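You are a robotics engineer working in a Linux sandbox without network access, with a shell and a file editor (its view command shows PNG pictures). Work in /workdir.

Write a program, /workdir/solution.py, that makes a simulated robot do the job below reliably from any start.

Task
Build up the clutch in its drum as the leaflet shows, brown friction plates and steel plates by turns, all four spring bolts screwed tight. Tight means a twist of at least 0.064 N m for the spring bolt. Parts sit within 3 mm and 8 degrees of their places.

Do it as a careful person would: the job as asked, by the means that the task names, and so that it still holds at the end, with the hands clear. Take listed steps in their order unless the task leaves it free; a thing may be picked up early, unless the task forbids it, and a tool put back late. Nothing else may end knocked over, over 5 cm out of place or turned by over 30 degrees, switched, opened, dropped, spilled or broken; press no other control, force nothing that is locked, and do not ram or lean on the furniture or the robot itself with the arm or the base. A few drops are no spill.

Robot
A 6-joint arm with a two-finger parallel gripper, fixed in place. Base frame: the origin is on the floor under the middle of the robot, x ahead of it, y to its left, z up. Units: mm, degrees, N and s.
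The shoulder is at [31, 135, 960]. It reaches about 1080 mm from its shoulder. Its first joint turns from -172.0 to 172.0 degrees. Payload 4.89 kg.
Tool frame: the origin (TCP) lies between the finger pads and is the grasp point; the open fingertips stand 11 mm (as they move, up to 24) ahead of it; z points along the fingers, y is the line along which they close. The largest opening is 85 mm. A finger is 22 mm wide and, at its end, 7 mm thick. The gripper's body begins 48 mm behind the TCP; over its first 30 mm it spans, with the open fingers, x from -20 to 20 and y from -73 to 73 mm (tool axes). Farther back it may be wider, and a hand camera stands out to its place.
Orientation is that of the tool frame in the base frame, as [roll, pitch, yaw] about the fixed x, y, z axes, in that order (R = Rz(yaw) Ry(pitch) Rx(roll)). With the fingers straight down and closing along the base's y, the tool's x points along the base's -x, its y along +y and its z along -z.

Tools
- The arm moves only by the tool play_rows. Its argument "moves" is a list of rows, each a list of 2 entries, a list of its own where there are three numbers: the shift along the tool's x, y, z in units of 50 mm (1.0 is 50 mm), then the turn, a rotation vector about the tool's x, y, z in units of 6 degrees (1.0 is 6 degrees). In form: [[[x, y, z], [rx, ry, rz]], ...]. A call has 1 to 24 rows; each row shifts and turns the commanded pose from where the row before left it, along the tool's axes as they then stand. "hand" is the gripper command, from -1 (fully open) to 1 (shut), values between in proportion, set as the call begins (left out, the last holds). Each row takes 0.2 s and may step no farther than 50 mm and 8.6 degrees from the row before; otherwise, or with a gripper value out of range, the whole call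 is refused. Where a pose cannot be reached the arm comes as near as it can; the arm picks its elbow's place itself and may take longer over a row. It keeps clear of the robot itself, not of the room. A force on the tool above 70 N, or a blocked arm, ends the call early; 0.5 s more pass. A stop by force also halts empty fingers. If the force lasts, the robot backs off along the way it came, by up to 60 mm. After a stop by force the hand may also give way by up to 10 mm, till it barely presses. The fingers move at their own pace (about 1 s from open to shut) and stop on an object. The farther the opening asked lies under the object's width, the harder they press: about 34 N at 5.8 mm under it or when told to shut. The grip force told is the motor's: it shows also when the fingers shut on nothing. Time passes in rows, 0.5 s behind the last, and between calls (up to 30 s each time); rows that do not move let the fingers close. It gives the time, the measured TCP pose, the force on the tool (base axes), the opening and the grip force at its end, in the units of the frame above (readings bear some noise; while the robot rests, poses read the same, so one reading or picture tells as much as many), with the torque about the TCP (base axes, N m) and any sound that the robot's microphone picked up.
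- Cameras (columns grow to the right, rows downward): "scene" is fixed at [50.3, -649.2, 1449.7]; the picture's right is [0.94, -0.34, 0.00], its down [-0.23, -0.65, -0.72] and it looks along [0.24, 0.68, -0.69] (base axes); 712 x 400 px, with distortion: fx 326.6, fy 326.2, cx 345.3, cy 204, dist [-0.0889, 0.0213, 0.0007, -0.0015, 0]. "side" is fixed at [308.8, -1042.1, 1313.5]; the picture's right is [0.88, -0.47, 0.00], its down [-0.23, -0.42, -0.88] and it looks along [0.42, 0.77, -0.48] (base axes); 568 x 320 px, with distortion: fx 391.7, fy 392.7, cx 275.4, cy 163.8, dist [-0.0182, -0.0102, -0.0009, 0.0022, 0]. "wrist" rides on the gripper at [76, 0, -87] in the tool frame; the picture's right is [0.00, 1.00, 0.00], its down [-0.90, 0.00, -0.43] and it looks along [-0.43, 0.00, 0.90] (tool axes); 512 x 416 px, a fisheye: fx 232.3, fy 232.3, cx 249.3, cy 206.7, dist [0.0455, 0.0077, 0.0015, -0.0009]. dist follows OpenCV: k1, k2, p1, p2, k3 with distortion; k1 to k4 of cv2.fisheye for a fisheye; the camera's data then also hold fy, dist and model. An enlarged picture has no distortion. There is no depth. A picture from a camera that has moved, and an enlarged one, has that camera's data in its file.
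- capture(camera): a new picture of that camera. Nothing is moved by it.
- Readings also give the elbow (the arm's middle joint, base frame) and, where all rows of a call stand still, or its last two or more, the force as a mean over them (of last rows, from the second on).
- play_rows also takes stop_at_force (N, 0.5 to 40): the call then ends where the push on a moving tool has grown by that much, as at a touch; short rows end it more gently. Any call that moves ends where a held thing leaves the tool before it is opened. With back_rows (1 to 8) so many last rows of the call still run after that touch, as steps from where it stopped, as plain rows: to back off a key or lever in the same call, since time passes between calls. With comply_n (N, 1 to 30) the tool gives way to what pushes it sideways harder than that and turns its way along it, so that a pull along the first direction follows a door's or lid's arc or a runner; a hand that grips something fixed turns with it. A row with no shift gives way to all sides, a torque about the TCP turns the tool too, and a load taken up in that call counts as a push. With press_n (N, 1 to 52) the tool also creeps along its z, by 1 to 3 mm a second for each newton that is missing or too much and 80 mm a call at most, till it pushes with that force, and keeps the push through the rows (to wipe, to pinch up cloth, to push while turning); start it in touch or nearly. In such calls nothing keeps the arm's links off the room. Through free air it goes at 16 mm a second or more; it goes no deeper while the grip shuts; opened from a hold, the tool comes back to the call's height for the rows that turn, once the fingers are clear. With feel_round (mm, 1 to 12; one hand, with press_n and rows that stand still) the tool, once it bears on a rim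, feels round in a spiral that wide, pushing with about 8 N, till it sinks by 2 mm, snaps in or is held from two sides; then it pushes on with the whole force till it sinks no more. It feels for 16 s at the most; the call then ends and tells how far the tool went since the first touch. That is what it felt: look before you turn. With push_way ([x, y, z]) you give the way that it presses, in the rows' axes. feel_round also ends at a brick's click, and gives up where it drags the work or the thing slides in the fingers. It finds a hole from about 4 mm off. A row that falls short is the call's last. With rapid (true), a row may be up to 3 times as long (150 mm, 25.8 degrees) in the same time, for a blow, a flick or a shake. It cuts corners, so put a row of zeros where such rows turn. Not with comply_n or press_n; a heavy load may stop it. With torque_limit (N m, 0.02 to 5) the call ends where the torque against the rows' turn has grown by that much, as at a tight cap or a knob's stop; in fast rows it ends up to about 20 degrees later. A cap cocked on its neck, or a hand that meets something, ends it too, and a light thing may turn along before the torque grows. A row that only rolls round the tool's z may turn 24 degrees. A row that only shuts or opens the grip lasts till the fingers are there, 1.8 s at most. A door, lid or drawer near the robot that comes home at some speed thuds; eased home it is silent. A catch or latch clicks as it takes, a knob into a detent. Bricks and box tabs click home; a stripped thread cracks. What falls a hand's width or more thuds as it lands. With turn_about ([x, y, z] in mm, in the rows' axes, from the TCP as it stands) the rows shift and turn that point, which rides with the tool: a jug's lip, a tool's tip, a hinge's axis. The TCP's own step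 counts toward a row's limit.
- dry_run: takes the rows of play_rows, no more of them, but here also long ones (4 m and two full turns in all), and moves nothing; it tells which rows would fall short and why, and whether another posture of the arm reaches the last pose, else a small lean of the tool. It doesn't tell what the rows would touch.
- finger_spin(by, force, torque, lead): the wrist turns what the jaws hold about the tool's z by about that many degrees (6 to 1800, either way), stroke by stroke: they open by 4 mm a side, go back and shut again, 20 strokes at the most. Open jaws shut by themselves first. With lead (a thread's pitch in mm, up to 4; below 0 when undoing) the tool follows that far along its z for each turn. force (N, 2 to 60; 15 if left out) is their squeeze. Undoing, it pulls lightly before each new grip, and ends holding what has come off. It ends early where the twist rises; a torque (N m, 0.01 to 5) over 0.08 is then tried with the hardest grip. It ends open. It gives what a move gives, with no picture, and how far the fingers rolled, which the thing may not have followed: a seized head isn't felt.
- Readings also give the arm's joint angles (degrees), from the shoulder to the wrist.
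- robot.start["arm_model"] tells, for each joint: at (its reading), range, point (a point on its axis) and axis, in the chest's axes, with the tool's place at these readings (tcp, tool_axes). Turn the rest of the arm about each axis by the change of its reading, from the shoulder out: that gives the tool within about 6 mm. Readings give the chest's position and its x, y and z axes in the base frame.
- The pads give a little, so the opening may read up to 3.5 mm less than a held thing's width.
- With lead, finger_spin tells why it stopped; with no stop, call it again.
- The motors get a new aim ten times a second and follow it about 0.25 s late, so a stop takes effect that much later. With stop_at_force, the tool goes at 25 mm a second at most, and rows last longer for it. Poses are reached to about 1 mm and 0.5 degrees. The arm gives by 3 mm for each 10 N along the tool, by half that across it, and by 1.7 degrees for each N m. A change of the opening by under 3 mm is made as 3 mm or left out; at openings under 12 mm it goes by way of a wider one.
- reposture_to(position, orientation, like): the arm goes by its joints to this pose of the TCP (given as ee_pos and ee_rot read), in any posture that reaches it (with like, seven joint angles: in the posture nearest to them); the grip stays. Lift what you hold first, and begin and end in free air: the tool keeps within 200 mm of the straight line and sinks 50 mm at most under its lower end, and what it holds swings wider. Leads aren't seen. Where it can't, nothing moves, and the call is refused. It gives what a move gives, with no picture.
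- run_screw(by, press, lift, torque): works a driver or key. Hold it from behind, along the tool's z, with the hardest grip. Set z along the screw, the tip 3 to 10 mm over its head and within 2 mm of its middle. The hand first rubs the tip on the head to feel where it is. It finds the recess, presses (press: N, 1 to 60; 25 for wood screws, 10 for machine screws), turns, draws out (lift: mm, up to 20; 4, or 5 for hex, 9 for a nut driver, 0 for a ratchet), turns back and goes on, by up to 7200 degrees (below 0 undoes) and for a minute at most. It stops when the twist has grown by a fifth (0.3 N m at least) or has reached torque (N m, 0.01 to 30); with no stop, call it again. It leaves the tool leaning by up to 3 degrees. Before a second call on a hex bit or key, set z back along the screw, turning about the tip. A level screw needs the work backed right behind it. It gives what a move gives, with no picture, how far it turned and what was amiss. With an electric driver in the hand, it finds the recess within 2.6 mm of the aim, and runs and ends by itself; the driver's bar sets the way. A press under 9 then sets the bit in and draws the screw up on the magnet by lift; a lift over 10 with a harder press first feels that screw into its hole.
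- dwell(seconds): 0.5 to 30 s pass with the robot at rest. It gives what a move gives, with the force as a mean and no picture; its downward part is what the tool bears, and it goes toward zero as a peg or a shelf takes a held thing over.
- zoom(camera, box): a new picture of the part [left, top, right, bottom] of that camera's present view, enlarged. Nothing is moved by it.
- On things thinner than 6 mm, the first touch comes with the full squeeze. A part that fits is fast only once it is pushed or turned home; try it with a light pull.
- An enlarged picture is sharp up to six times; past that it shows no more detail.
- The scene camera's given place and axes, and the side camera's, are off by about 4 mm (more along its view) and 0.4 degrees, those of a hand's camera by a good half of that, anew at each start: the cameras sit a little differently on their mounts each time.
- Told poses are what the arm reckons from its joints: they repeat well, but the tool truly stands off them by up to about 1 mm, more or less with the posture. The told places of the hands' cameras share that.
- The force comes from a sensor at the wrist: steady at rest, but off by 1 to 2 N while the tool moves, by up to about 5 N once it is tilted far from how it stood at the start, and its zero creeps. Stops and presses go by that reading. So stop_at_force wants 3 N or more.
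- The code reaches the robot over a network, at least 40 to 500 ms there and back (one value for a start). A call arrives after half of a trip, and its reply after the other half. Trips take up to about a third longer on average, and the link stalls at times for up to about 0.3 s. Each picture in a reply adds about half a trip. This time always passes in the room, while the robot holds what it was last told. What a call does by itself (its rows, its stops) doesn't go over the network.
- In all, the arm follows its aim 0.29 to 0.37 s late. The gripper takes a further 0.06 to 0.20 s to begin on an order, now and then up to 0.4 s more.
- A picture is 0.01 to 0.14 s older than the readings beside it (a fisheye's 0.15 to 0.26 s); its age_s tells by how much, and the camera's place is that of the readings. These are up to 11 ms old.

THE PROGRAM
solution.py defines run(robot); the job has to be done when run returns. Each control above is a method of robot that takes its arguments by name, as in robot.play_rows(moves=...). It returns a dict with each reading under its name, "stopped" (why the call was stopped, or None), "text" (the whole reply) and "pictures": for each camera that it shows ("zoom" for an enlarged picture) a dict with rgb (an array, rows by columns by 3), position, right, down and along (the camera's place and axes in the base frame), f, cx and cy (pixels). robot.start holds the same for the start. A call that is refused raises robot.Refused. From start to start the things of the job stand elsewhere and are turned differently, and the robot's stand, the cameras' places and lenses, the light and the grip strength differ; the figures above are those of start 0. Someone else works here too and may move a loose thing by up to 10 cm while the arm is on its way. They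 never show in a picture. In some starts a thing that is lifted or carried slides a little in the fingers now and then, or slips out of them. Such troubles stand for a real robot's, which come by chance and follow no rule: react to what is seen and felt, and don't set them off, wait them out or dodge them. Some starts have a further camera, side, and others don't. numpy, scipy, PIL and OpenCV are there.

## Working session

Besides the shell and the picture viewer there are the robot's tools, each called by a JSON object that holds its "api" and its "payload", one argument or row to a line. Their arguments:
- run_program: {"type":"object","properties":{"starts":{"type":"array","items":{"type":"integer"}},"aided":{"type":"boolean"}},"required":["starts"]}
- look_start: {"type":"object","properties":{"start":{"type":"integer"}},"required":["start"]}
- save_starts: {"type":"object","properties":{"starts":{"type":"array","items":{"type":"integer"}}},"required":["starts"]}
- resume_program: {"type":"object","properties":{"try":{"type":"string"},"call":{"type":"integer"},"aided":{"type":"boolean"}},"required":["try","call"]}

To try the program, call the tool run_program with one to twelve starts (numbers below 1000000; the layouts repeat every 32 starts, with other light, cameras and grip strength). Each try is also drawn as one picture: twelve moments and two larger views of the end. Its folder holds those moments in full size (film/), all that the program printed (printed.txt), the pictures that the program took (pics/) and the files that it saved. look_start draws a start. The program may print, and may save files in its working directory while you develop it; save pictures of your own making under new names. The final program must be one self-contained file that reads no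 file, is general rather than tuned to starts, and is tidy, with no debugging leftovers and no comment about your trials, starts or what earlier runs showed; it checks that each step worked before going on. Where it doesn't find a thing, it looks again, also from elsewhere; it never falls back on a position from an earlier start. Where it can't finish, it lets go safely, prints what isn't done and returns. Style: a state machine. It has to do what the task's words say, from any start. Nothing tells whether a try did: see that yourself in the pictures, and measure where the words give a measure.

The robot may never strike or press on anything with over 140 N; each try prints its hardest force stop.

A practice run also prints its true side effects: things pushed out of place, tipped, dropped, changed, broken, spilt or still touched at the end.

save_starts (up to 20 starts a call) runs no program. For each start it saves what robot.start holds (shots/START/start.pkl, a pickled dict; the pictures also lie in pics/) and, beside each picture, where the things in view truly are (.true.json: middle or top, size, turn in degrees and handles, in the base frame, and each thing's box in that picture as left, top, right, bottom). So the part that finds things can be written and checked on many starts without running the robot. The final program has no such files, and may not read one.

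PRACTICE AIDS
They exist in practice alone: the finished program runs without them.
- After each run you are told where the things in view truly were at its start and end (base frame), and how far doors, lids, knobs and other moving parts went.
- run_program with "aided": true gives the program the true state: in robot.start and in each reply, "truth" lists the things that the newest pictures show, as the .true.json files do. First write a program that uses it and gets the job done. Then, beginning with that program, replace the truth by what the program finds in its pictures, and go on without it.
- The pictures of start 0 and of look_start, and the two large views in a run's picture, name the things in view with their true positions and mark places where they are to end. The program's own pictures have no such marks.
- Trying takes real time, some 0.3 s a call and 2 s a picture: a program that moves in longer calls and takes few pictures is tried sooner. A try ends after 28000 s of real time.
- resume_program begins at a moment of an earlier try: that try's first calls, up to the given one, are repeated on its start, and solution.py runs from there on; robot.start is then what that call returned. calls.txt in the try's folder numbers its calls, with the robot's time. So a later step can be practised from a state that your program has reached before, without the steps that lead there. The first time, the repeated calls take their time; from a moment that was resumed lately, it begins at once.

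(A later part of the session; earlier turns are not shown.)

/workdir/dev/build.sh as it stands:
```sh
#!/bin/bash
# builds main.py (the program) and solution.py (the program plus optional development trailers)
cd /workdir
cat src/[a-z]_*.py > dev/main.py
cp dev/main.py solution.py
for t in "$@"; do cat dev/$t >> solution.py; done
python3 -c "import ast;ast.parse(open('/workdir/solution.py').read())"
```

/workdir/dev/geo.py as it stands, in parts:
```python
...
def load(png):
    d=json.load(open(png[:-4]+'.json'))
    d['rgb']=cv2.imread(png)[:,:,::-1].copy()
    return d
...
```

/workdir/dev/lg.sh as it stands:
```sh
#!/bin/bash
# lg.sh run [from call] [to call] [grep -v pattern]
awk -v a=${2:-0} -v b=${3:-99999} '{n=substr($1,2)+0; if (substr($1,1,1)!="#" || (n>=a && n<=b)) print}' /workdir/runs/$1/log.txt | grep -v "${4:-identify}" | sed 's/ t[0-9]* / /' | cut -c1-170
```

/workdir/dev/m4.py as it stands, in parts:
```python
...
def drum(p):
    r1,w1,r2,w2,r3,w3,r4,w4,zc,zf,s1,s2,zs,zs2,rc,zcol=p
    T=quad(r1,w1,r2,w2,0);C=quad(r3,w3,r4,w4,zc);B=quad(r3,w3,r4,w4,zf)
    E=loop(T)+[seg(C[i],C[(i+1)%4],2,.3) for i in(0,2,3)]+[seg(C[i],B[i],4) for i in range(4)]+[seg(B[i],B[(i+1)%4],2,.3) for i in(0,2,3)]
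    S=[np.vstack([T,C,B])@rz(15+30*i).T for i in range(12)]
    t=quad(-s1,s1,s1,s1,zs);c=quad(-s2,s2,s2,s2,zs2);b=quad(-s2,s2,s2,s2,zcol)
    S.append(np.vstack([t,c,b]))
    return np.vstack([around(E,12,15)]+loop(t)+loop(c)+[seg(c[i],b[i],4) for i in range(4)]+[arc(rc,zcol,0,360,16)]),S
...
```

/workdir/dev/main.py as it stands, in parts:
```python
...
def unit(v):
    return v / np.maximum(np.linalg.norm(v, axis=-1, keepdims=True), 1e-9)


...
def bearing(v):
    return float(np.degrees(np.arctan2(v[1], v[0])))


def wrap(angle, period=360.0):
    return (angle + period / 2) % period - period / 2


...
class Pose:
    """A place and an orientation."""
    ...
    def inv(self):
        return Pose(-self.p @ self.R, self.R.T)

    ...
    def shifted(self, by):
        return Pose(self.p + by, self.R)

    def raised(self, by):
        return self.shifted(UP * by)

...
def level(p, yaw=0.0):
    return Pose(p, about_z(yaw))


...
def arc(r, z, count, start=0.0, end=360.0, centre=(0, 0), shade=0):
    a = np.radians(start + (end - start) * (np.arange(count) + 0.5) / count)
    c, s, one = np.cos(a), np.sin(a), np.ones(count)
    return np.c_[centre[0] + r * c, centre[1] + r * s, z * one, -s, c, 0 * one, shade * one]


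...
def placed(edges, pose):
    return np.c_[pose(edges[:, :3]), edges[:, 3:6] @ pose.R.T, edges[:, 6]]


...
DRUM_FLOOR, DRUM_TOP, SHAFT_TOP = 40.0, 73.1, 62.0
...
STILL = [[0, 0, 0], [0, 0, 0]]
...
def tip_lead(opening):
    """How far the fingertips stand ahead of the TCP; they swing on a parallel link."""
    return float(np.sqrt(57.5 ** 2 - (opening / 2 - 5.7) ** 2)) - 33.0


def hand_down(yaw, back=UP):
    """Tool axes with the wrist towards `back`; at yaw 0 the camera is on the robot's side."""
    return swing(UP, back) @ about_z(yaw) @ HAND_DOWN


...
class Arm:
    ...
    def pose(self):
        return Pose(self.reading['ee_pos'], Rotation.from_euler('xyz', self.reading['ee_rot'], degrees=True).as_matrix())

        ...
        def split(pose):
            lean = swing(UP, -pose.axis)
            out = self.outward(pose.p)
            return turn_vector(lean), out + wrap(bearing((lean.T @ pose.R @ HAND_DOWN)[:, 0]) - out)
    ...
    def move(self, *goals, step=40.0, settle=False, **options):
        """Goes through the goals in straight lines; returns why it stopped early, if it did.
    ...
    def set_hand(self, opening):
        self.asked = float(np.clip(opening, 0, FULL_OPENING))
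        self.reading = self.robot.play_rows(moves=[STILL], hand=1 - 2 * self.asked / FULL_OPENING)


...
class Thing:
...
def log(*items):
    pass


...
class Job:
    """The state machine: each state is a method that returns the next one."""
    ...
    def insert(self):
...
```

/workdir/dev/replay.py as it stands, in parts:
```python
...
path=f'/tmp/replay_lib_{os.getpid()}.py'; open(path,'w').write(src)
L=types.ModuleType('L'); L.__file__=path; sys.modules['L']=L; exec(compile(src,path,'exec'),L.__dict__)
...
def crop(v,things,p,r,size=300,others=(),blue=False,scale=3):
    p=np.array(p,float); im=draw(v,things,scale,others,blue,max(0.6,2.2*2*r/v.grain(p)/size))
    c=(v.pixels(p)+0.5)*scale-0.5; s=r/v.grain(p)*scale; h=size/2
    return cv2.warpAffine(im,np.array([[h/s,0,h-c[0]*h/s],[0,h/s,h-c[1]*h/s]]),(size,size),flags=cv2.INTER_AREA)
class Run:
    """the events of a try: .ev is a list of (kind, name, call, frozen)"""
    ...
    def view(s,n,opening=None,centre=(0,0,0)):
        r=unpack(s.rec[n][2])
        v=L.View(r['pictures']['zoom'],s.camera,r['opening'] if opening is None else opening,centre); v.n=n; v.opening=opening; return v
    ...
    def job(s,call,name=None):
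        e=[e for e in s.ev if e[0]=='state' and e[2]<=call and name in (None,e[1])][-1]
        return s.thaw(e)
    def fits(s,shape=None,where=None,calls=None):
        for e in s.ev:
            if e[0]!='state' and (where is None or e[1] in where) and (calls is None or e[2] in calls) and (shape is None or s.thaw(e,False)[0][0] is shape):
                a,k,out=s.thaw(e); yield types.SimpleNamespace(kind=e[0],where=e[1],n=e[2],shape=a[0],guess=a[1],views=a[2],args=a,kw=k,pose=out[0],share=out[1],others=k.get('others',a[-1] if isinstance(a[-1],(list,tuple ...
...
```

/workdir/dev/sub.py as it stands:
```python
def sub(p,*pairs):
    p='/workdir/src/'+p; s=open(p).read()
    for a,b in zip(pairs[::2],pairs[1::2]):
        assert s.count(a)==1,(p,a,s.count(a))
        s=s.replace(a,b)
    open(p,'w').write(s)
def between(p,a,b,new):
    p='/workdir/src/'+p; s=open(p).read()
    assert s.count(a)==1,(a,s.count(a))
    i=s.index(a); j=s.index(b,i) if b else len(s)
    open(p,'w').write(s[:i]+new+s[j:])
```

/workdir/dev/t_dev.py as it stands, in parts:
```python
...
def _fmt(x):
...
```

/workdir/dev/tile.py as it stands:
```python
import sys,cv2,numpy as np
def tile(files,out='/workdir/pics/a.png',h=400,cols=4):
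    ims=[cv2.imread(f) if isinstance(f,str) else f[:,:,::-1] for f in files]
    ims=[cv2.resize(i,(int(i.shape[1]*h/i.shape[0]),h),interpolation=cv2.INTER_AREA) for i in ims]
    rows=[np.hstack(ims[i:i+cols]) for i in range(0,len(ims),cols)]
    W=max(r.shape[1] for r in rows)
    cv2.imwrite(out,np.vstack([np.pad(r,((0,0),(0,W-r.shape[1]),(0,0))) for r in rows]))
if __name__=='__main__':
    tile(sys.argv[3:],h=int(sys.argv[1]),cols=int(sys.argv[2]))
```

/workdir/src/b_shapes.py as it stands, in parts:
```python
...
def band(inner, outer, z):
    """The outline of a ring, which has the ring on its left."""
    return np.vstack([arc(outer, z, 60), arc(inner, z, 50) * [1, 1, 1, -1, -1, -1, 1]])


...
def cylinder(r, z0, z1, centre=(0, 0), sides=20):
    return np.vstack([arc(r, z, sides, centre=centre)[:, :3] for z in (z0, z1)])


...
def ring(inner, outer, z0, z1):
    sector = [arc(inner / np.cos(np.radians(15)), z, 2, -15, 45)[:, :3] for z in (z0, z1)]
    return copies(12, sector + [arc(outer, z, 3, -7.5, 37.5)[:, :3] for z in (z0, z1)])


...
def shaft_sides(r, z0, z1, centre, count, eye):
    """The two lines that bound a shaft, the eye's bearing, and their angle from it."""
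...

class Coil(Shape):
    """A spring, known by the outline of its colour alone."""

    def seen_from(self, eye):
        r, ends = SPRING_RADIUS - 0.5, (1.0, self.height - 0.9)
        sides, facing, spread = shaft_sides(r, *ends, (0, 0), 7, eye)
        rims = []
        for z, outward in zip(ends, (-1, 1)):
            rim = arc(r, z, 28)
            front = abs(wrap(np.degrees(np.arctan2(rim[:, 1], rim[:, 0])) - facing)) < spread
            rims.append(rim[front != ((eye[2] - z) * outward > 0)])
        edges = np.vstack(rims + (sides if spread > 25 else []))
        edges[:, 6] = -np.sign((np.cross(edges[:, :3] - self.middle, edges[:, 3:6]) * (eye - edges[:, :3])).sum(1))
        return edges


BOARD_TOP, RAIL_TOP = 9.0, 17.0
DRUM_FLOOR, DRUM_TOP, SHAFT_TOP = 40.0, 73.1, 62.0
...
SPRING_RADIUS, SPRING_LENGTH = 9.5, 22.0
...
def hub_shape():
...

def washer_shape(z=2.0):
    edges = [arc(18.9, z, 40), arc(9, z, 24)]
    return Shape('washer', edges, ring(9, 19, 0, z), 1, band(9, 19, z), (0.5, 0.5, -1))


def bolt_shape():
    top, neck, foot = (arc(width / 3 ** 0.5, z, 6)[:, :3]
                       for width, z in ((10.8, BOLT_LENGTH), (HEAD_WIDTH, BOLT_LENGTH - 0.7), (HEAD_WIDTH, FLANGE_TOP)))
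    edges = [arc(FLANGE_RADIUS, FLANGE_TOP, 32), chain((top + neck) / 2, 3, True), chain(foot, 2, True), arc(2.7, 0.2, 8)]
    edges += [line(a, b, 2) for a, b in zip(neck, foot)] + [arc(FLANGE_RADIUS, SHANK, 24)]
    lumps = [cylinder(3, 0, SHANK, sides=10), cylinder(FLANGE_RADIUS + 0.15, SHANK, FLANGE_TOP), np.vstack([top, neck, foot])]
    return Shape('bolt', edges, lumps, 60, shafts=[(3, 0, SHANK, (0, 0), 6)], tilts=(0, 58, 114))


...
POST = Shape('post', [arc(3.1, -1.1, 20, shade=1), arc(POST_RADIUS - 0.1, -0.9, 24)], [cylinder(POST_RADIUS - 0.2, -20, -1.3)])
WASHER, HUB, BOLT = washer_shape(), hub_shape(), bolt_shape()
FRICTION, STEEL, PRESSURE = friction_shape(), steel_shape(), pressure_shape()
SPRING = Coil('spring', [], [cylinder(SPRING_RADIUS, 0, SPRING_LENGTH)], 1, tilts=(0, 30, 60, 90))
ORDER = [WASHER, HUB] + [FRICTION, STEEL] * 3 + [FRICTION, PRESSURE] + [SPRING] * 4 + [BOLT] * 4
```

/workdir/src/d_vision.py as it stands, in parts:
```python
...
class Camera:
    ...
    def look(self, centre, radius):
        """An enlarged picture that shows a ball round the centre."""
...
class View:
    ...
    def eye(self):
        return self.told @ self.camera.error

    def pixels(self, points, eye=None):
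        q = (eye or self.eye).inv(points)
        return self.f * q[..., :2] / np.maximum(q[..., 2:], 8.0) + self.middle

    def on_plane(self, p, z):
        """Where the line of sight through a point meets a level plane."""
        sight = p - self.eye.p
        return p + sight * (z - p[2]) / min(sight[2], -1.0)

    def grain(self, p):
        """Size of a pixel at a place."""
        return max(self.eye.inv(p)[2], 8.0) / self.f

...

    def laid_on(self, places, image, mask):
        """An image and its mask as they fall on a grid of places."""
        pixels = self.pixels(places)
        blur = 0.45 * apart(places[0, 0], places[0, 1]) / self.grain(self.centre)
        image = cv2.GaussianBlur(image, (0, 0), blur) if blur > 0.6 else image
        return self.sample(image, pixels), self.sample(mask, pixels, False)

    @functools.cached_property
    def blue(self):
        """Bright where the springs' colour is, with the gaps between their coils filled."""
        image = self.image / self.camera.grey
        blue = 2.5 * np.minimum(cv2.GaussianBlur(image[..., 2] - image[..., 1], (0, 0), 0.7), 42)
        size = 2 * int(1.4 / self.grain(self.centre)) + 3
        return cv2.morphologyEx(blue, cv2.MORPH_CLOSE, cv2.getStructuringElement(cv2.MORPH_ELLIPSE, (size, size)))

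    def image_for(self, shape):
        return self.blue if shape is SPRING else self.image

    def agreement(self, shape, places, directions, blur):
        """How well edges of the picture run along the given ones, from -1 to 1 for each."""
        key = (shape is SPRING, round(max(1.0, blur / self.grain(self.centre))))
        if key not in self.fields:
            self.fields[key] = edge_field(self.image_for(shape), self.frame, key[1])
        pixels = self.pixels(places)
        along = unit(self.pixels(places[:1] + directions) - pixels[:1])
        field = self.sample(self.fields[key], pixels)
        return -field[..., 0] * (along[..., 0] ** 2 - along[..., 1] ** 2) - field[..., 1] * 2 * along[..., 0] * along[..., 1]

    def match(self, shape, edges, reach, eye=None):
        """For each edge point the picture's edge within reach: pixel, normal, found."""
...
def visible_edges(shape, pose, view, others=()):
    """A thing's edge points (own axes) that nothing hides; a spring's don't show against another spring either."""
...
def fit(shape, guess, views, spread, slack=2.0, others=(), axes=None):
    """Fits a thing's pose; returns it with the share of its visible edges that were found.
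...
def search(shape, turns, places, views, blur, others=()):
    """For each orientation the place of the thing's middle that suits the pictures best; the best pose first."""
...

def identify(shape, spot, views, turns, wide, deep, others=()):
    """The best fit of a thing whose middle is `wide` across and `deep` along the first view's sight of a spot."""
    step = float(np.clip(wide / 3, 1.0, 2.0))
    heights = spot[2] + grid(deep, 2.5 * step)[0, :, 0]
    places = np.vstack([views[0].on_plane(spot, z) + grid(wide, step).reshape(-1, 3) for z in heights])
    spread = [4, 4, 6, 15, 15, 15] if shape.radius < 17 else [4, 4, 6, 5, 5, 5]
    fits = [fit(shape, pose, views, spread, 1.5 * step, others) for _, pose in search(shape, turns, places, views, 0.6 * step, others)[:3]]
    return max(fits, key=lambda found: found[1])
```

View /workdir/pics/a.png

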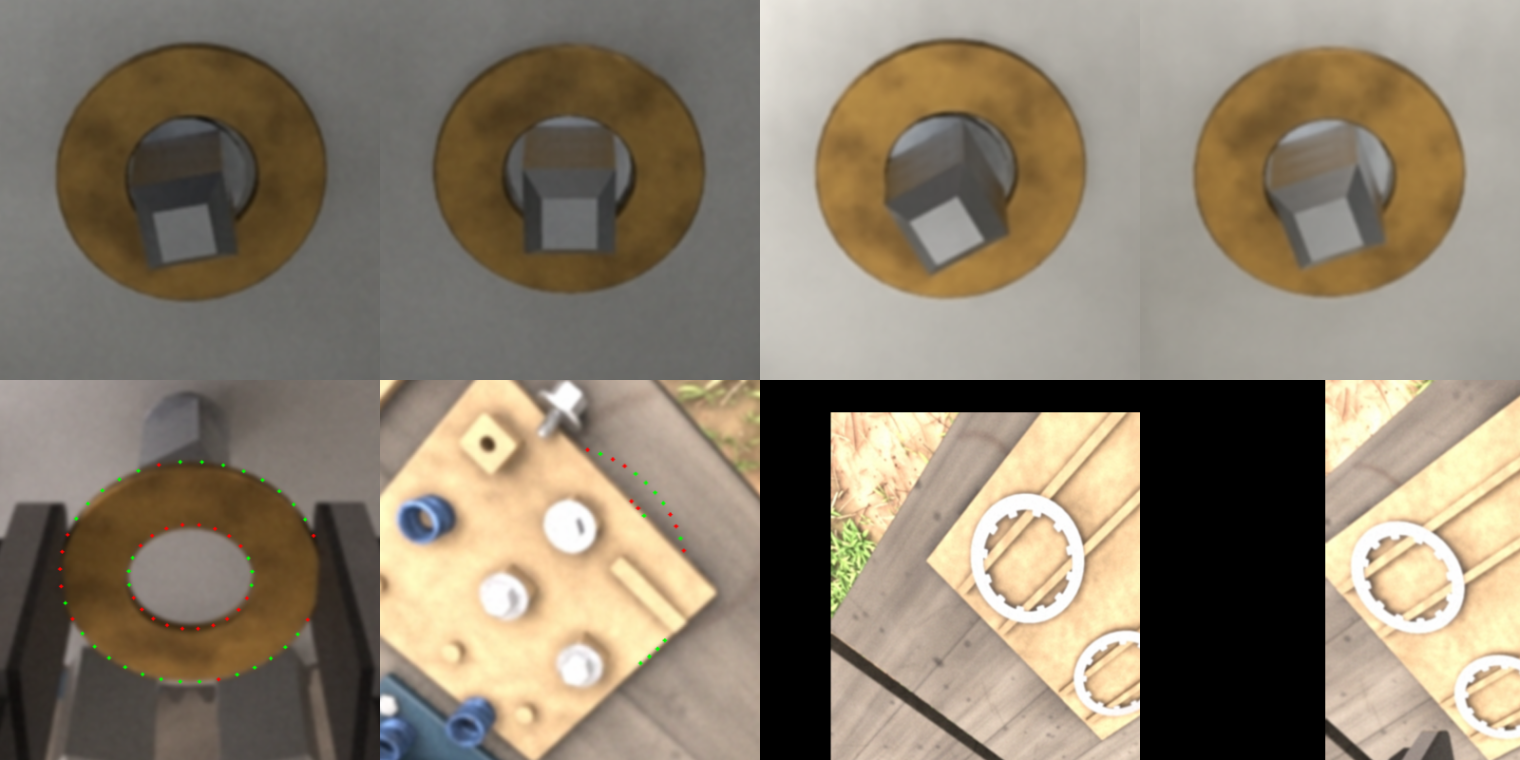

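```bash
cd /workdir; cat > /tmp/h.py <<'E'
import sys; sys.path.insert(0,'/workdir/dev')
from replay import *
ims=[]
# radial profile of the washer in near views, pose forced level at the known height
for s in (0,1,4,5):
    R=Run(f'014_start{s}'); j=R.job(60); top=j.bench.top
    for f in R.fits(L.WASHER,('verify','locate')):
        if f.kind!='fit': continue
        z=top+(40 if f.where=='verify' else 17); out=[]
        for v in f.views:
            c=v.on_plane(f.pose(L.UP*2),z+2); eb=L.bearing(v.eye.p-c)
            for r0 in (18.9,9):
                row=[]
                for a in (0,90,180,270):
                    e=L.placed(L.arc(r0,2,9,eb+a-15,eb+a+15),L.level([c[0],c[1],z])); px,n,ok=v.match(L.WASHER,e,1.6/v.grain(c))
                    d=(v.pixels(e[:,:3]+L.unit((e[:,:3]-c)*[1,1,0]))-v.pixels(e[:,:3])); row.append(r0+np.median(((px-v.pixels(e[:,:3]))*n).sum(1)/(d*n).sum(1)))
                out.append(f'r{r0} near {row[0]:.2f} far {row[2]:.2f} side {(row[1]+row[3])/2:.2f}')
        print(s,f.where,round(f.pose.p[2]-z,2),round(f.pose.tilt,1),' | '.join(out[:2]))
        if s==1: ims.append(crop(f.views[0],[],f.pose.p,21,500,(),False,3))
R=Run('014_start0')
f=[f for f in R.fits(L.STEEL,('discover',),[26]) if abs(f.pose.p[1]+596)<9 and f.pose.p[0]<700][0]
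for v in f.views: ims.append(crop(v,[L.Thing(L.STEEL,f.pose)],f.pose.p,70,500,f.others,False,3))
tile(ims,h=380,cols=4)
E
python3 /tmp/h.py
```

```text
0 locate -1.59 0.3 r18.9 near 18.75 far 18.75 side 18.71 | r9 near 9.36 far 9.32 side 9.29
0 verify -0.08 2.6 r18.9 near 19.20 far 19.27 side 19.07 | r9 near 8.29 far 10.72 side 8.92
1 locate -1.94 0.2 r18.9 near 18.66 far 18.70 side 18.69 | r9 near 9.30 far 9.41 side 9.37
1 verify -0.07 2.9 r18.9 near 19.21 far 19.26 side 19.05 | r9 near 9.06 far 10.69 side 8.97
4 locate 0.48 0.8 r18.9 near 18.90 far 19.05 side 18.82 | r9 near 9.11 far 9.04 side 9.16
4 verify 0.52 2.2 r18.9 near 19.17 far 19.28 side 19.05 | r9 near 8.28 far 10.60 side 8.88
5 locate -1.86 0.3 r18.9 near 18.69 far 18.68 side 18.69 | r9 near 9.38 far 9.39 side 9.36
5 verify 0.32 2.0 r18.9 near 19.32 far 19.18 side 19.08 | r9 near 9.06 far 10.68 side 8.69
```

View /workdir/pics/a.png

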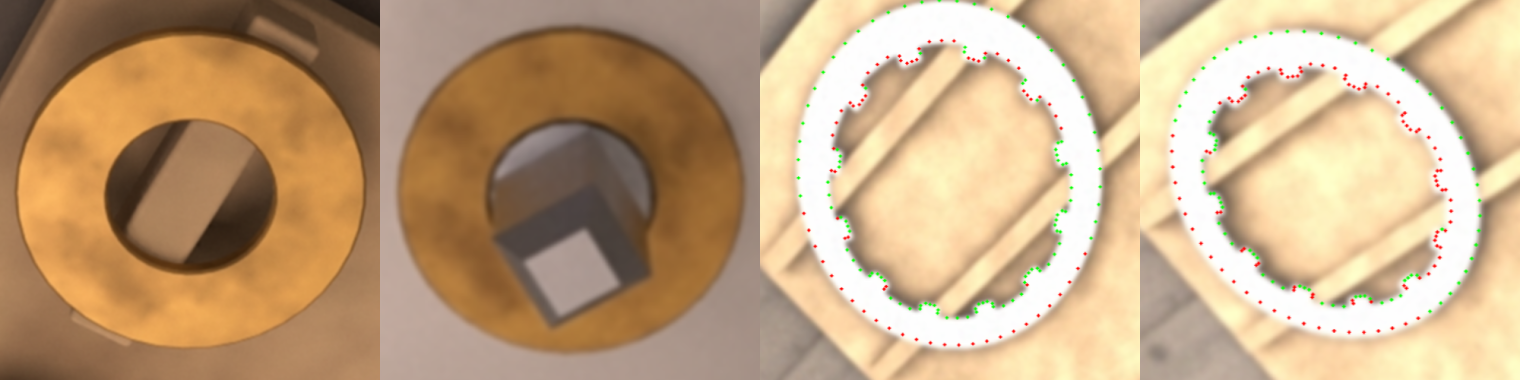

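```bash
cd /workdir; dev/lg.sh 014_start12 68 160 "identify\|File\|^ \|choose\|Trace\|cpu\|Give" | cut -c1-100 | head -14; python3 - <<'E'
import sys; sys.path.insert(0,'/workdir/dev')
from replay import *
R=Run('014_start12')
for i in list(range(12,15))+list(range(69,78)):
    n,k,r=R.rec[i]; print(i,n,len(k.get('moves',[])),k.get('hand'),r['ee_pos'],r['ft_force'],r['opening'],r['grasp_force'],round(r['ee_pos'][2]-L.tip_lead(r['opening']),1),bool(r['stopped']))
print(R.job(70).bench.top)
E
```

```text
#68 locate <washer [819.8 -263.0 782.1] y0 t1.4> [-1.2 0.5 -3.3] 0.96
#68 grasp lean 1.38 entry 42 cost 25 flush
#73 down True -1.16 [0.4 0.4 -1.2]
#75 gripped 30.40 1.20
#80 locate <washer [819.7 -262.8 782.3] y-0 t1.5> [-0.1 0.1 0.2] 0.96
#80 grasp lean 1.49 entry 42 cost 25 flush
#84 down True -1.53 [-0.1 0.4 -1.5]
#86 gripped 30.40 1.20
#91 locate <washer [819.7 -262.9 782.2] y-0 t1.9> [0.0 -0.1 -0.1] 0.96
#91 grasp lean 1.94 entry 42 cost 25 flush
#95 down False -1.59 [-0.2 -0.5 -1.6]
#97 gripped 28.70 2.00
#102 locate <washer [819.7 -262.7 782.2] y-0 t2.1> [0.0 0.2 0.0] 0.96
#102 grasp lean 2.10 entry 42 cost 25 flush
12 play_rows 1 -0.05882352941176472 [822.7, -265.9, 902.5] [0.1, 0.6, -0.1] 45.2 0.1 880.5 False
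13 play_rows 19 None [819.9, -263.8, 818.5] [0.2, 0.3, -0.5] 45.2 0.0 796.5 False
14 play_rows 14 None [819.8, -263.6, 802.0] [0.2, 0.2, -0.2] 45.2 0.0 780.0 True
69 play_rows 1 0.0117647058823529 [818.5, -262.2, 875.2] [0.7, 0.0, -0.1] 41.9 0.0 852.8 False
70 play_rows 7 None [820.5, -265.1, 874.1] [-0.6, 0.4, -0.2] 41.9 0.1 851.7 False
71 play_rows 4 None [819.6, -263.8, 840.0] [0.4, 0.4, -0.1] 41.9 0.0 817.6 False
72 play_rows 8 None [819.9, -263.8, 819.8] [0.1, 0.4, -0.5] 41.9 0.0 797.4 False
73 play_rows 8 None [820.4, -263.1, 802.9] [0.0, 0.4, 0.9] 41.9 0.0 780.5 True
74 play_rows 1 None [820.4, -263.2, 802.9] [0.1, 0.5, 0.5] 41.9 0.1 780.5 False
75 play_rows 1 0.2941176470588235 [820.4, -264.0, 805.6] [-1.2, -1.4, 4.1] 30.4 1.2 781.9 False
76 play_rows 1 0.0117647058823529 [820.3, -263.7, 805.8] [0.2, 0.3, -0.6] 41.9 0.0 783.4 False
77 play_rows 2 None [820.9, -265.3, 873.8] [0.1, 0.1, -1.1] 41.9 0.0 851.4 False
740.0396506561322
```

```bash
cd /workdir; cat > dev/odd.py <<'E'
"""prints the unusual lines of the logs"""
import sys,re,glob,numpy as np
def vecs(l): return [np.array(v.split(),float) for v in re.findall(r'\[([-\d. ]+)\]',l)]
for f in sorted(sum([glob.glob(f'/workdir/runs/{a}*/log.txt') for a in sys.argv[1:]],[])):
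    out=[]; cur=''
    for l in open(f):
        w=l.split()
        if len(w)<3 or w[0][0]!='#':
            if 'Error' in l or 'GiveUp:' in l: out.append(l.strip()[:150])
            continue
        k=w[2]; v=vecs(l); odd=False
        if k=='choose': cur=w[3][1:]; odd=w[-2]=='True' or float(w[-1])>25
        elif k=='locate': odd=np.linalg.norm(v[1])>3.5 or float(w[-1])<0.6
        elif k=='down': odd=w[3]=='True' or np.linalg.norm(v[0])>1.6
        elif k=='carry': odd=float(w[3])>20
        elif k=='held': odd=np.linalg.norm(v[0])>(2.6 if w[3] in('steel','friction') else 1.5) or np.linalg.norm(v[1][:2])>2.5 or float(w[-1])<0.5
        elif k=='place': odd=np.linalg.norm(v[0])>1.0 or float(w[-1])<0.45
        elif k=='insert': odd=(w[3]=='True' and float(w[4])>1) or np.linalg.norm(v[0])>2
        elif k=='verify': odd=np.linalg.norm(v[0][:2])>1.6 or abs(v[0][2])>(2.6 if w[3]=='bolt' else 0.9) or float(w[-1])<0.55
        elif k=='screwed': odd=np.linalg.norm(v[0])>1.0 and '-q' not in sys.argv or float(w[-1])<0.6
        elif k=='survey': odd=w[3]!='{}'
        elif k=='on': odd=w[4]=='True' or np.linalg.norm(v[0])>1.5
        elif k=='spin': odd=w[3] not in('None','TWIST')
        elif k=='cpu': out.append(f'END {w[0]} {w[1]} cpu {w[3]}')
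        else: odd=k not in('identify','drum','calibrated','touch','grasp','gripped','hub','again')
        if odd: out.append(' '.join([w[0]]+([cur] if k in('down','carry','place','insert') else [])+w[2:])[:125])
    print('==',f.split('/')[-2]); n=int(next((a[2:] for a in sys.argv if a.startswith('-n')),22))
    print('\n'.join(out if len(out)<=n else out[:n-2]+['...']+out[-2:]))
E
python3 dev/odd.py 014_start1/ 014_start4 -q; python3 dev/odd.py 014_start0 014_start5 -n12; grep -h "verify washer" runs/014*/log.txt
```

```text
== 014_start4
#166 held friction [0.5 0.7 -2.5] [0.3 0.9 0.1] 0.61
#250 spring insert True 22.00 [-0.0 -0.6 22.0] [-0.3 -0.6 0.0]
#252 felt [0.7 -0.2 -4.8] [0.1 -0.6 1.1]
#252 felt on [0.7 -0.2 -4.8] [0.1 -0.6 1.1]
#296 spring insert True 21.56 [0.1 -0.3 21.6] [0.3 -0.3 0.0]
#298 felt [3.3 -4.1 -7.5] [-0.7 -0.2 0.4]
#298 felt on [3.3 -4.1 -7.5] [-0.7 -0.2 0.4]
#320 spring insert True 20.99 [0.1 -0.7 21.0] [0.1 -0.3 -0.8]
#322 felt [2.4 0.1 -5.3] [-1.6 -1.8 0.2]
#322 felt on [2.4 0.1 -5.3] [-1.6 -1.8 0.2]
#376 held bolt [-0.0 0.3 -0.3] [-0.1 2.5 3.1] 0.76
END #466 t1158 cpu 306.51
== 014_start0
#34 survey {'steel plate': 1}
#46 held washer [-0.0 0.6 -0.7] [0.2 -3.0 -0.0] 0.69
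#135 choose <pressure [790.4 -446.2 771.2] y18 t0.9> True 0.02
#144 aside 0.96 P[664.8 -445.8 759.1][0.0 0.0 23.6]
#202 choose <bolt [654.8 -236.2 765.2] y26 t3.4> True 21.38
#215 aside inf None
#220 choose <bolt [655.0 -236.7 765.7] y29 t2.2> True 19.92
#231 aside inf None
#236 choose <bolt [654.3 -235.5 766.1] y29 t2.6> True 17.67
#247 aside inf None
...
<run_path>.GiveUp: the steel plate could not be fitted
END #358 t1006 cpu 377.13
== 014_start5
#30 survey {'steel plate': 1}
#42 held washer [0.6 0.5 -1.4] [0.2 -3.1 0.0] 0.69
#176 choose <bolt [754.2 -185.3 764.2] y30 t3.1> True 15.25
#188 aside inf None
#193 choose <bolt [709.3 -230.5 764.6] y29 t3.3> True 16.48
#204 aside inf None
#209 choose <bolt [754.6 -185.2 764.7] y31 t2.3> True 17.02
#221 aside inf None
#226 choose <bolt [709.1 -229.3 764.8] y30 t1.8> True 17.34
#237 aside inf None
...
<run_path>.GiveUp: the steel plate could not be fitted
END #322 t1009 cpu 390.82
#55 t122 verify washer [-0.3 -0.4 -0.1] 2.62 -0.00 0.81
#62 t131 verify washer [-0.3 0.2 -0.1] 2.92 0.00 0.86
#54 t131 verify washer [0.1 0.3 1.6] 0.79 -0.00 0.82
#58 t129 verify washer [-0.2 0.8 1.6] 3.70 -0.00 0.90
#54 t123 verify washer [-0.6 -0.2 0.5] 2.22 0.00 0.90
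#51 t115 verify washer [-0.4 0.5 0.3] 1.98 0.00 0.88
#55 t136 verify washer [0.1 0.7 1.3] 2.46 0.00 0.77
```

```bash
cd /workdir; cat > dev/resume.py <<'E'
"""resume.py run call [state]: writes dev/t_res.py, which restores the job at the last state begun by that call"""
import sys,pickle,base64
f=open(f'/workdir/runs/{sys.argv[1]}/events.pkl','rb'); ev=[]
while True:
    try: ev.append(pickle.load(f))
    except EOFError: break
e=[e for e in ev if e[0]=='state' and e[2]<=int(sys.argv[2]) and (len(sys.argv)<4 or e[1]==sys.argv[3])][-1]
open('/workdir/dev/t_res.py','w').write(f'\n_RESUME = ({e[1]!r}, {base64.b64encode(e[3])!r})\n_FIRST = {e[2]}\n')
print('state',e[1],'call',e[2],len(e[3]))
E
python3 dev/resume.py 014_start12 68 grasp; cat > dev/t_exp.py <<'E'

def _exp(self):
    arm, robot = self.arm, self.robot
    tool = Pose(self.bench.drum.pose([0, 0, DRUM_FLOOR + tip_lead(38)]), hand_down(0))
    arm.set_hand(46)
    arm.move(tool.raised(30), settle=True)
    def say(t): log(t, 'tips', arm.pose.p[2] - tip_lead(arm.opening) - self.bench.top - DRUM_FLOOR, arm.opening, arm.reading['grasp_force'], arm.force)
    for kind, amount, hold in (('press', 5, 30), ('press', 14, 30), ('press', 25, 30), ('deep', 1.5, 34), ('deep', 4, 34), ('press', 10, 35)):
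        arm.set_hand(44)
        arm.move(tool.raised(8), settle=True)
        arm.move(tool.raised(-4), step=1.5, stop_at_force=4); say(f'{kind} {amount} touch')
        if kind == 'press':
            arm.reading = robot.play_rows(moves=[STILL] * 5, press_n=amount); say('  pressed')
            arm.reading = robot.play_rows(moves=[STILL] * 6, press_n=amount, hand=1 - 2 * hold / 85)
        else:
            arm.move(arm.aim.raised(-amount)); say('  pressed')
            arm.set_hand(hold)
        say('  shut')
        arm.aim = arm.pose
        arm.move(arm.aim.raised(10), step=3, settle=True); say('  lifted')
        self.camera.look(arm.pose([0, 0, 22]), 30)
        arm.move(tool.raised(1.0), step=3)
        arm.set_hand(44)
        arm.move(tool.raised(12), settle=True)
Job.grasp = _exp
E
dev/build.sh t_dev.py t_res.py t_exp.py
```

```text
state grasp call 68 7505
```

{"api": "resume_program", "payload": {
  "try": "014_start12",
  "call": 68
}}

```text
start 12: the program ran to its end; ended at 229 s after 62 calls; force stops 0; side effects: none; picture: runs/015_start12/film.png
truly, at the start (base frame, mm): bronze thrust washer middle [610.0, -286.0, 758.0], turned -90.0 degrees; clutch hub middle [648.0, -170.0, 765.0], turned -83.0 degrees; brown friction plate middle [666.0, 146.0, 759.0], turned -85.0 degrees; steel plate middle [854.0, -502.0, 758.0], turned -87.0 degrees; brown friction plate middle [679.0, -4.0, 759.0], turned -75.0 degrees; steel plate middle [845.0, -652.0, 758.0], turned -73.0 degrees; brown friction plate middle [825.0, 160.0, 759.0], turned -65.0 degrees; steel plate middle [685.0, -642.0, 758.0], turned -59.0 degrees; brown friction plate middle [838.0, 10.0, 759.0], turned -55.0 degrees; pressure plate middle [746.0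, -521.0, 765.0], turned 163.0 degrees; blue clutch spring middle [718.0, -290.0, 760.0], turned 101.0 degrees; blue clutch spring middle [700.0, -331.0, 760.0], turned -90.0 degrees; blue clutch spring middle [757.0, -366.0, 749.0], turned -178.0 degrees; blue clutch spring middle [655.0, -376.0, 760.0], turned -90.0 degrees; spring bolt middle [645.0, -235.0, 750.0], turned -83.0 degrees; spring bolt middle [655.0, -331.0, 765.0], turned -90.0 degrees
truly, at the end (base frame, mm): bronze thrust washer middle [820.0, -265.0, 781.0], turned -68.0 degrees; clutch hub middle [648.0, -170.0, 765.0], turned -83.0 degrees; brown friction plate middle [666.0, 146.0, 759.0], turned -85.0 degrees; steel plate middle [854.0, -502.0, 758.0], turned -87.0 degrees; brown friction plate middle [679.0, -4.0, 759.0], turned -75.0 degrees; steel plate middle [845.0, -652.0, 758.0], turned -73.0 degrees; brown friction plate middle [825.0, 160.0, 759.0], turned -65.0 degrees; steel plate middle [685.0, -642.0, 758.0], turned -59.0 degrees; brown friction plate middle [838.0, 10.0, 759.0], turned -55.0 degrees; pressure plate middle [746.0, -521.0, 765.0], turned 163.0 degrees; blue clutch spring middle [719.0, -290.0, 760.0], turned 101.0 degrees; blue clutch spring middle [700.0, -331.0, 760.0], turned -90.0 degrees; blue clutch spring middle [757.0, -366.0, 749.0], turned -178.0 degrees; blue clutch spring middle [655.0, -376.0, 760.0], turned -90.0 degrees; spring bolt middle [645.0, -235.0, 750.0], turned -83.0 degrees; spring bolt middle [655.0, -331.0, 765.0], turned -90.0 degrees
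```

```bash
cd /workdir; cut -d' ' -f3- runs/015_start12/log.txt
```

```text
press 5 touch tips -0.20 43.20 0.00 [-0.4 0.7 0.1]
  pressed tips -0.20 43.20 0.50 [-1.4 0.9 5.0]
  shut tips 1.79 28.40 1.60 [1.3 0.2 5.8]
  lifted tips 9.14 31.40 0.10 [0.1 -0.0 -0.8]
press 14 touch tips -0.19 44.60 0.00 [-0.2 -0.3 -0.2]
  pressed tips -0.25 44.90 2.10 [-3.5 1.4 12.5]
  shut tips 1.34 27.70 1.30 [-1.1 0.9 14.2]
STOPPED stopped in row 6: the held thing left the tool; the commanded pose is now the measured one
  lifted tips 2.72 30.00 0.00 [0.0 0.5 0.0]
press 25 touch tips -0.10 43.90 0.50 [-0.2 0.4 0.3]
  pressed tips -0.20 43.20 7.10 [-5.9 3.2 21.5]
  shut tips 1.49 28.40 10.70 [-4.1 4.2 26.2]
STOPPED stopped in row 3: the held thing left the tool; the commanded pose is now the measured one
  lifted tips 1.74 27.70 0.10 [0.0 0.2 0.8]
deep 1.5 touch tips -0.19 44.60 0.70 [-0.6 0.7 -0.1]
  pressed tips -0.19 44.60 0.10 [-0.9 0.1 1.8]
  shut tips -0.18 35.30 1.10 [-0.7 0.0 4.6]
  lifted tips 6.91 34.30 0.10 [-0.1 0.7 -1.2]
deep 4 touch tips 0.01 44.60 0.00 [0.0 0.3 0.0]
  pressed tips -0.05 44.90 0.20 [-2.6 1.1 7.1]
  shut tips 1.31 33.30 6.10 [-2.4 1.5 10.1]
  lifted tips 4.02 35.30 0.10 [-0.2 0.7 -0.5]
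press 10 touch tips -0.10 43.90 0.50 [0.4 0.0 0.3]
  pressed tips -0.09 44.60 0.90 [-0.4 0.5 8.8]
STOPPED stopped in row 2: the held thing left the tool; the commanded pose is now the measured one
  shut tips -0.18 35.30 1.50 [1.9 -0.9 10.2]
  lifted tips 9.21 34.30 0.10 [0.2 0.6 -1.1]
cpu 0.77
```

```bash
cd /workdir; python3 - <<'E'
import sys; sys.path.insert(0,'/workdir/dev')
from sub import *
between('b_shapes.py','class Coil(Shape):','BOARD_TOP, RAIL_TOP','''class Sleeve(Shape):
    """A round thing that is known by the outline of its colour alone."""

    def __init__(self, name, lumps, outer, bore, ends, **more):
        super().__init__(name, [], lumps, 1, **more)
        self.outer, self.bore, self.ends = outer, bore, ends

    def seen_from(self, eye):
        parts = []
        for r, shade in [(self.outer, 1), (self.bore, -1)][:2 if self.bore else 1]:
            sides, facing, spread = shaft_sides(r, *self.ends, (0, 0), int(self.height / 3), eye)
            rims = []
            for z, outward in zip(self.ends, (-shade, shade)):
                rim = arc(r, z, int(20 + r))
                front = abs(wrap(np.degrees(np.arctan2(rim[:, 1], rim[:, 0])) - facing)) < spread
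                rims.append(rim[front != ((eye[2] - z) * outward > 0)])
            edges = np.vstack(rims + (sides if spread > 25 else []))
            edges[:, 6] = -shade * np.sign((np.cross(edges[:, :3] - self.middle, edges[:, 3:6]) * (eye - edges[:, :3])).sum(1))
            parts.append(edges)
        return np.vstack(parts)


''')
between('b_shapes.py','def washer_shape','def bolt_shape','')
sub('b_shapes.py',"WASHER, HUB, BOLT = washer_shape(), hub_shape(), bolt_shape()","HUB, BOLT = hub_shape(), bolt_shape()",
"SPRING = Coil('spring', [], [cylinder(SPRING_RADIUS, 0, SPRING_LENGTH)], 1, tilts=(0, 30, 60, 90))",
"WASHER = Sleeve('washer', ring(9, 19, 0, 2), 19, 9, (0.35, 1.65), outline=band(9, 19, 2), tint=(0.5, 0.5, -1))\nSPRING = Sleeve('spring', [cylinder(SPRING_RADIUS, 0, SPRING_LENGTH)], 9, 0, (1, 21.1), tilts=(0, 30, 60, 90))")
sub('d_vision.py','''    def image_for(self, shape):
        return self.blue if shape is SPRING else self.image
''','''    @functools.cached_property
    def bronze(self):
        """Bright where the washer's colour is, in light and shade alike."""
        red, _, blue = np.moveaxis(self.image / self.camera.grey, 2, 0)
        return cv2.GaussianBlur(260 * (red - blue) / (red + blue + 16), (0, 0), 0.7)

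    def image_for(self, shape):
        return self.blue if shape is SPRING else self.bronze if shape is WASHER else self.image
''',"key = (shape is SPRING, round(","key = (isinstance(shape, Sleeve) and shape, round(",
'''    fits = [fit(shape, pose, views, spread, 1.5 * step, others) for _, pose in search(shape, turns, places, views, 0.6 * step, others)[:3]]
    return max(fits, key=lambda found: found[1])
''','''    return best_fit(shape, turns, places, views, step, spread, others)
''','''def identify(shape''','''def best_fit(shape, turns, places, views, step, spread, others=(), axes=None):
    """Searches and fits; a fit that rests on a small part of the thing's edges counts for less."""
    fits = []
    for _, pose in search(shape, turns, places, views, 0.6 * step, others)[:3]:
        pose, share = fit(shape, pose, views, spread, 1.5 * step, others, axes)
        seen = max(len(visible_edges(shape, pose, view, others)) / len(shape.seen_from(pose.inv(view.eye.p))) for view in views)
        fits.append((pose, share * min(1.0, seen / 0.4)))
    return max(fits, key=lambda found: found[1])


def identify(shape''')
E
cat > /tmp/h.py <<'E'
import sys; sys.path.insert(0,'/workdir/dev')
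from replay import *
ims=[]
for s in (0,1,4,5,12,2,9,15):
    R=Run(f'014_start{s}'); j=R.job(60); top=j.bench.top; out=[]; d0=0
    for f in R.fits(L.WASHER):
        if f.n>66 or (f.kind!='fit' and f.where!='discover') or f.share<0.5: continue
        if f.where=='measure_held':
            f.args=(f.args[0],f.guess.shifted(d0))+f.args[2:]
        p,sh=getattr(L,f.kind)(*f.args)
        if f.where=='locate': d0=p.p-f.pose.p
        if f.where=='measure_held': out.append(f'held {L._fmt((p.p-f.args[1].p)@f.views[0].tool.R)} t{p.tilt:.1f} {sh:.2f}')
        else: out.append(f'{f.where[:4]} z{p(L.UP)[2]-top-(41 if p.p[2]>770 else 18):.1f} t{p.tilt:.1f} {sh:.2f}')
        if s in (0,9) and f.n<60: ims.append(crop(f.views[0],[L.Thing(L.WASHER,p)],p.p,25,380,f.others,False,3))
    print(s,' | '.join(out))
tile(ims,h=300,cols=4)
E
python3 /tmp/h.py
```

```text
0 disc z0.9 t2.9 0.57 | loca z0.3 t0.7 0.98 | held [-1.1 -0.1 0.8] t0.8 0.62 | veri z-0.4 t1.7 0.83
1 disc z0.7 t2.9 0.55 | loca z0.1 t0.7 1.00 | held [-0.7 0.4 0.4] t0.5 0.85 | veri z-0.1 t1.8 1.00
4 disc z0.1 t2.1 0.65 | loca z-0.2 t0.3 1.00 | held [-0.5 0.2 0.4] t1.2 0.89 | veri z0.3 t1.9 0.96
5 disc z0.7 t1.8 0.63 | loca z0.0 t0.6 1.00 | held [-0.5 -0.3 0.4] t1.3 0.82 | veri z0.0 t1.7 0.98
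12 disc z-1.5 t1.5 0.57 | loca z0.4 t0.6 1.00 | held [-1.1 0.6 0.1] t0.6 0.71 | disc z22.5 t1.2 0.22
2 disc z0.9 t3.3 0.63 | loca z0.1 t0.5 0.98 | held [-0.2 -0.5 0.4] t1.2 0.89 | veri z1.3 t3.6 0.97
9 disc z1.0 t1.8 0.60 | loca z-0.0 t0.5 1.00 | held [0.2 -0.4 0.8] t1.6 0.78 | veri z1.0 t3.5 0.69
15 disc z0.9 t5.1 0.59 | loca z0.3 t0.8 1.00 | held [-0.4 -0.1 1.2] t1.1 0.80 | veri z1.2 t2.2 0.82
```

View /workdir/pics/a.png

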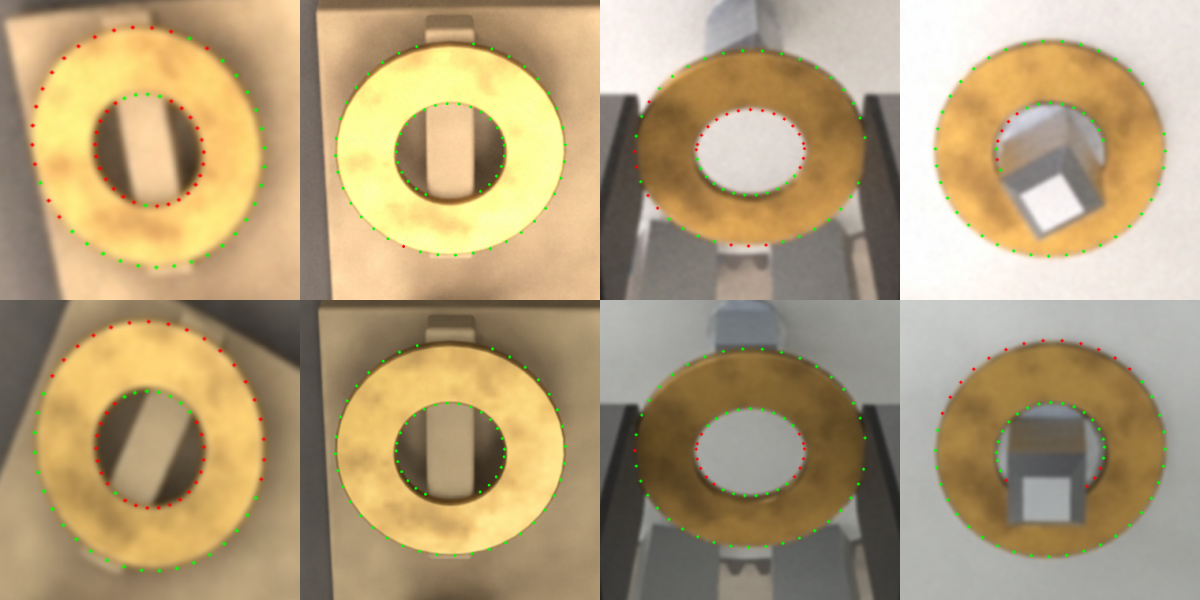

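```bash
cd /workdir; wc -l src/*.py dev/*; cat dev/build.sh; ls
```

```text
    121 src/a_geometry.py
    254 src/b_shapes.py
    145 src/c_arm.py
    320 src/d_vision.py
    138 src/e_bench.py
    154 src/f_grips.py
    497 src/g_job.py
      0 dev/__pycache__
      7 dev/build.sh
     24 dev/chk.py
     62 dev/ef.py
     44 dev/geo.py
      3 dev/lg.sh
    786 dev/lib.py
      2 dev/m0.npy
     16 dev/m1.py
     23 dev/m2.py
     10 dev/m3.py
     47 dev/m4.py
     27 dev/m5.py
   1612 dev/main.py
     28 dev/odd.py
     36 dev/off.py
     39 dev/rb.py
     92 dev/replay.py
      9 dev/resume.py
     11 dev/sub.py
    103 dev/t_dev.py
     25 dev/t_exp.py
      9 dev/t_quick.py
      3 dev/t_res.py
      1 dev/t_surv.py
     19 dev/t_survey.py
     50 dev/t_tmp.py
      9 dev/tile.py
   4726 total
#!/bin/bash
# builds main.py (the program) and solution.py (the program plus optional development trailers)
cd /workdir
cat src/[a-z]_*.py > dev/main.py
cp dev/main.py solution.py
for t in "$@"; do cat dev/$t >> solution.py; done
python3 -c "import ast;ast.parse(open('/workdir/solution.py').read())"
dev
pics
runs
shots
solution.py
src
start0wc: dev/__pycache__: Is a directory
```

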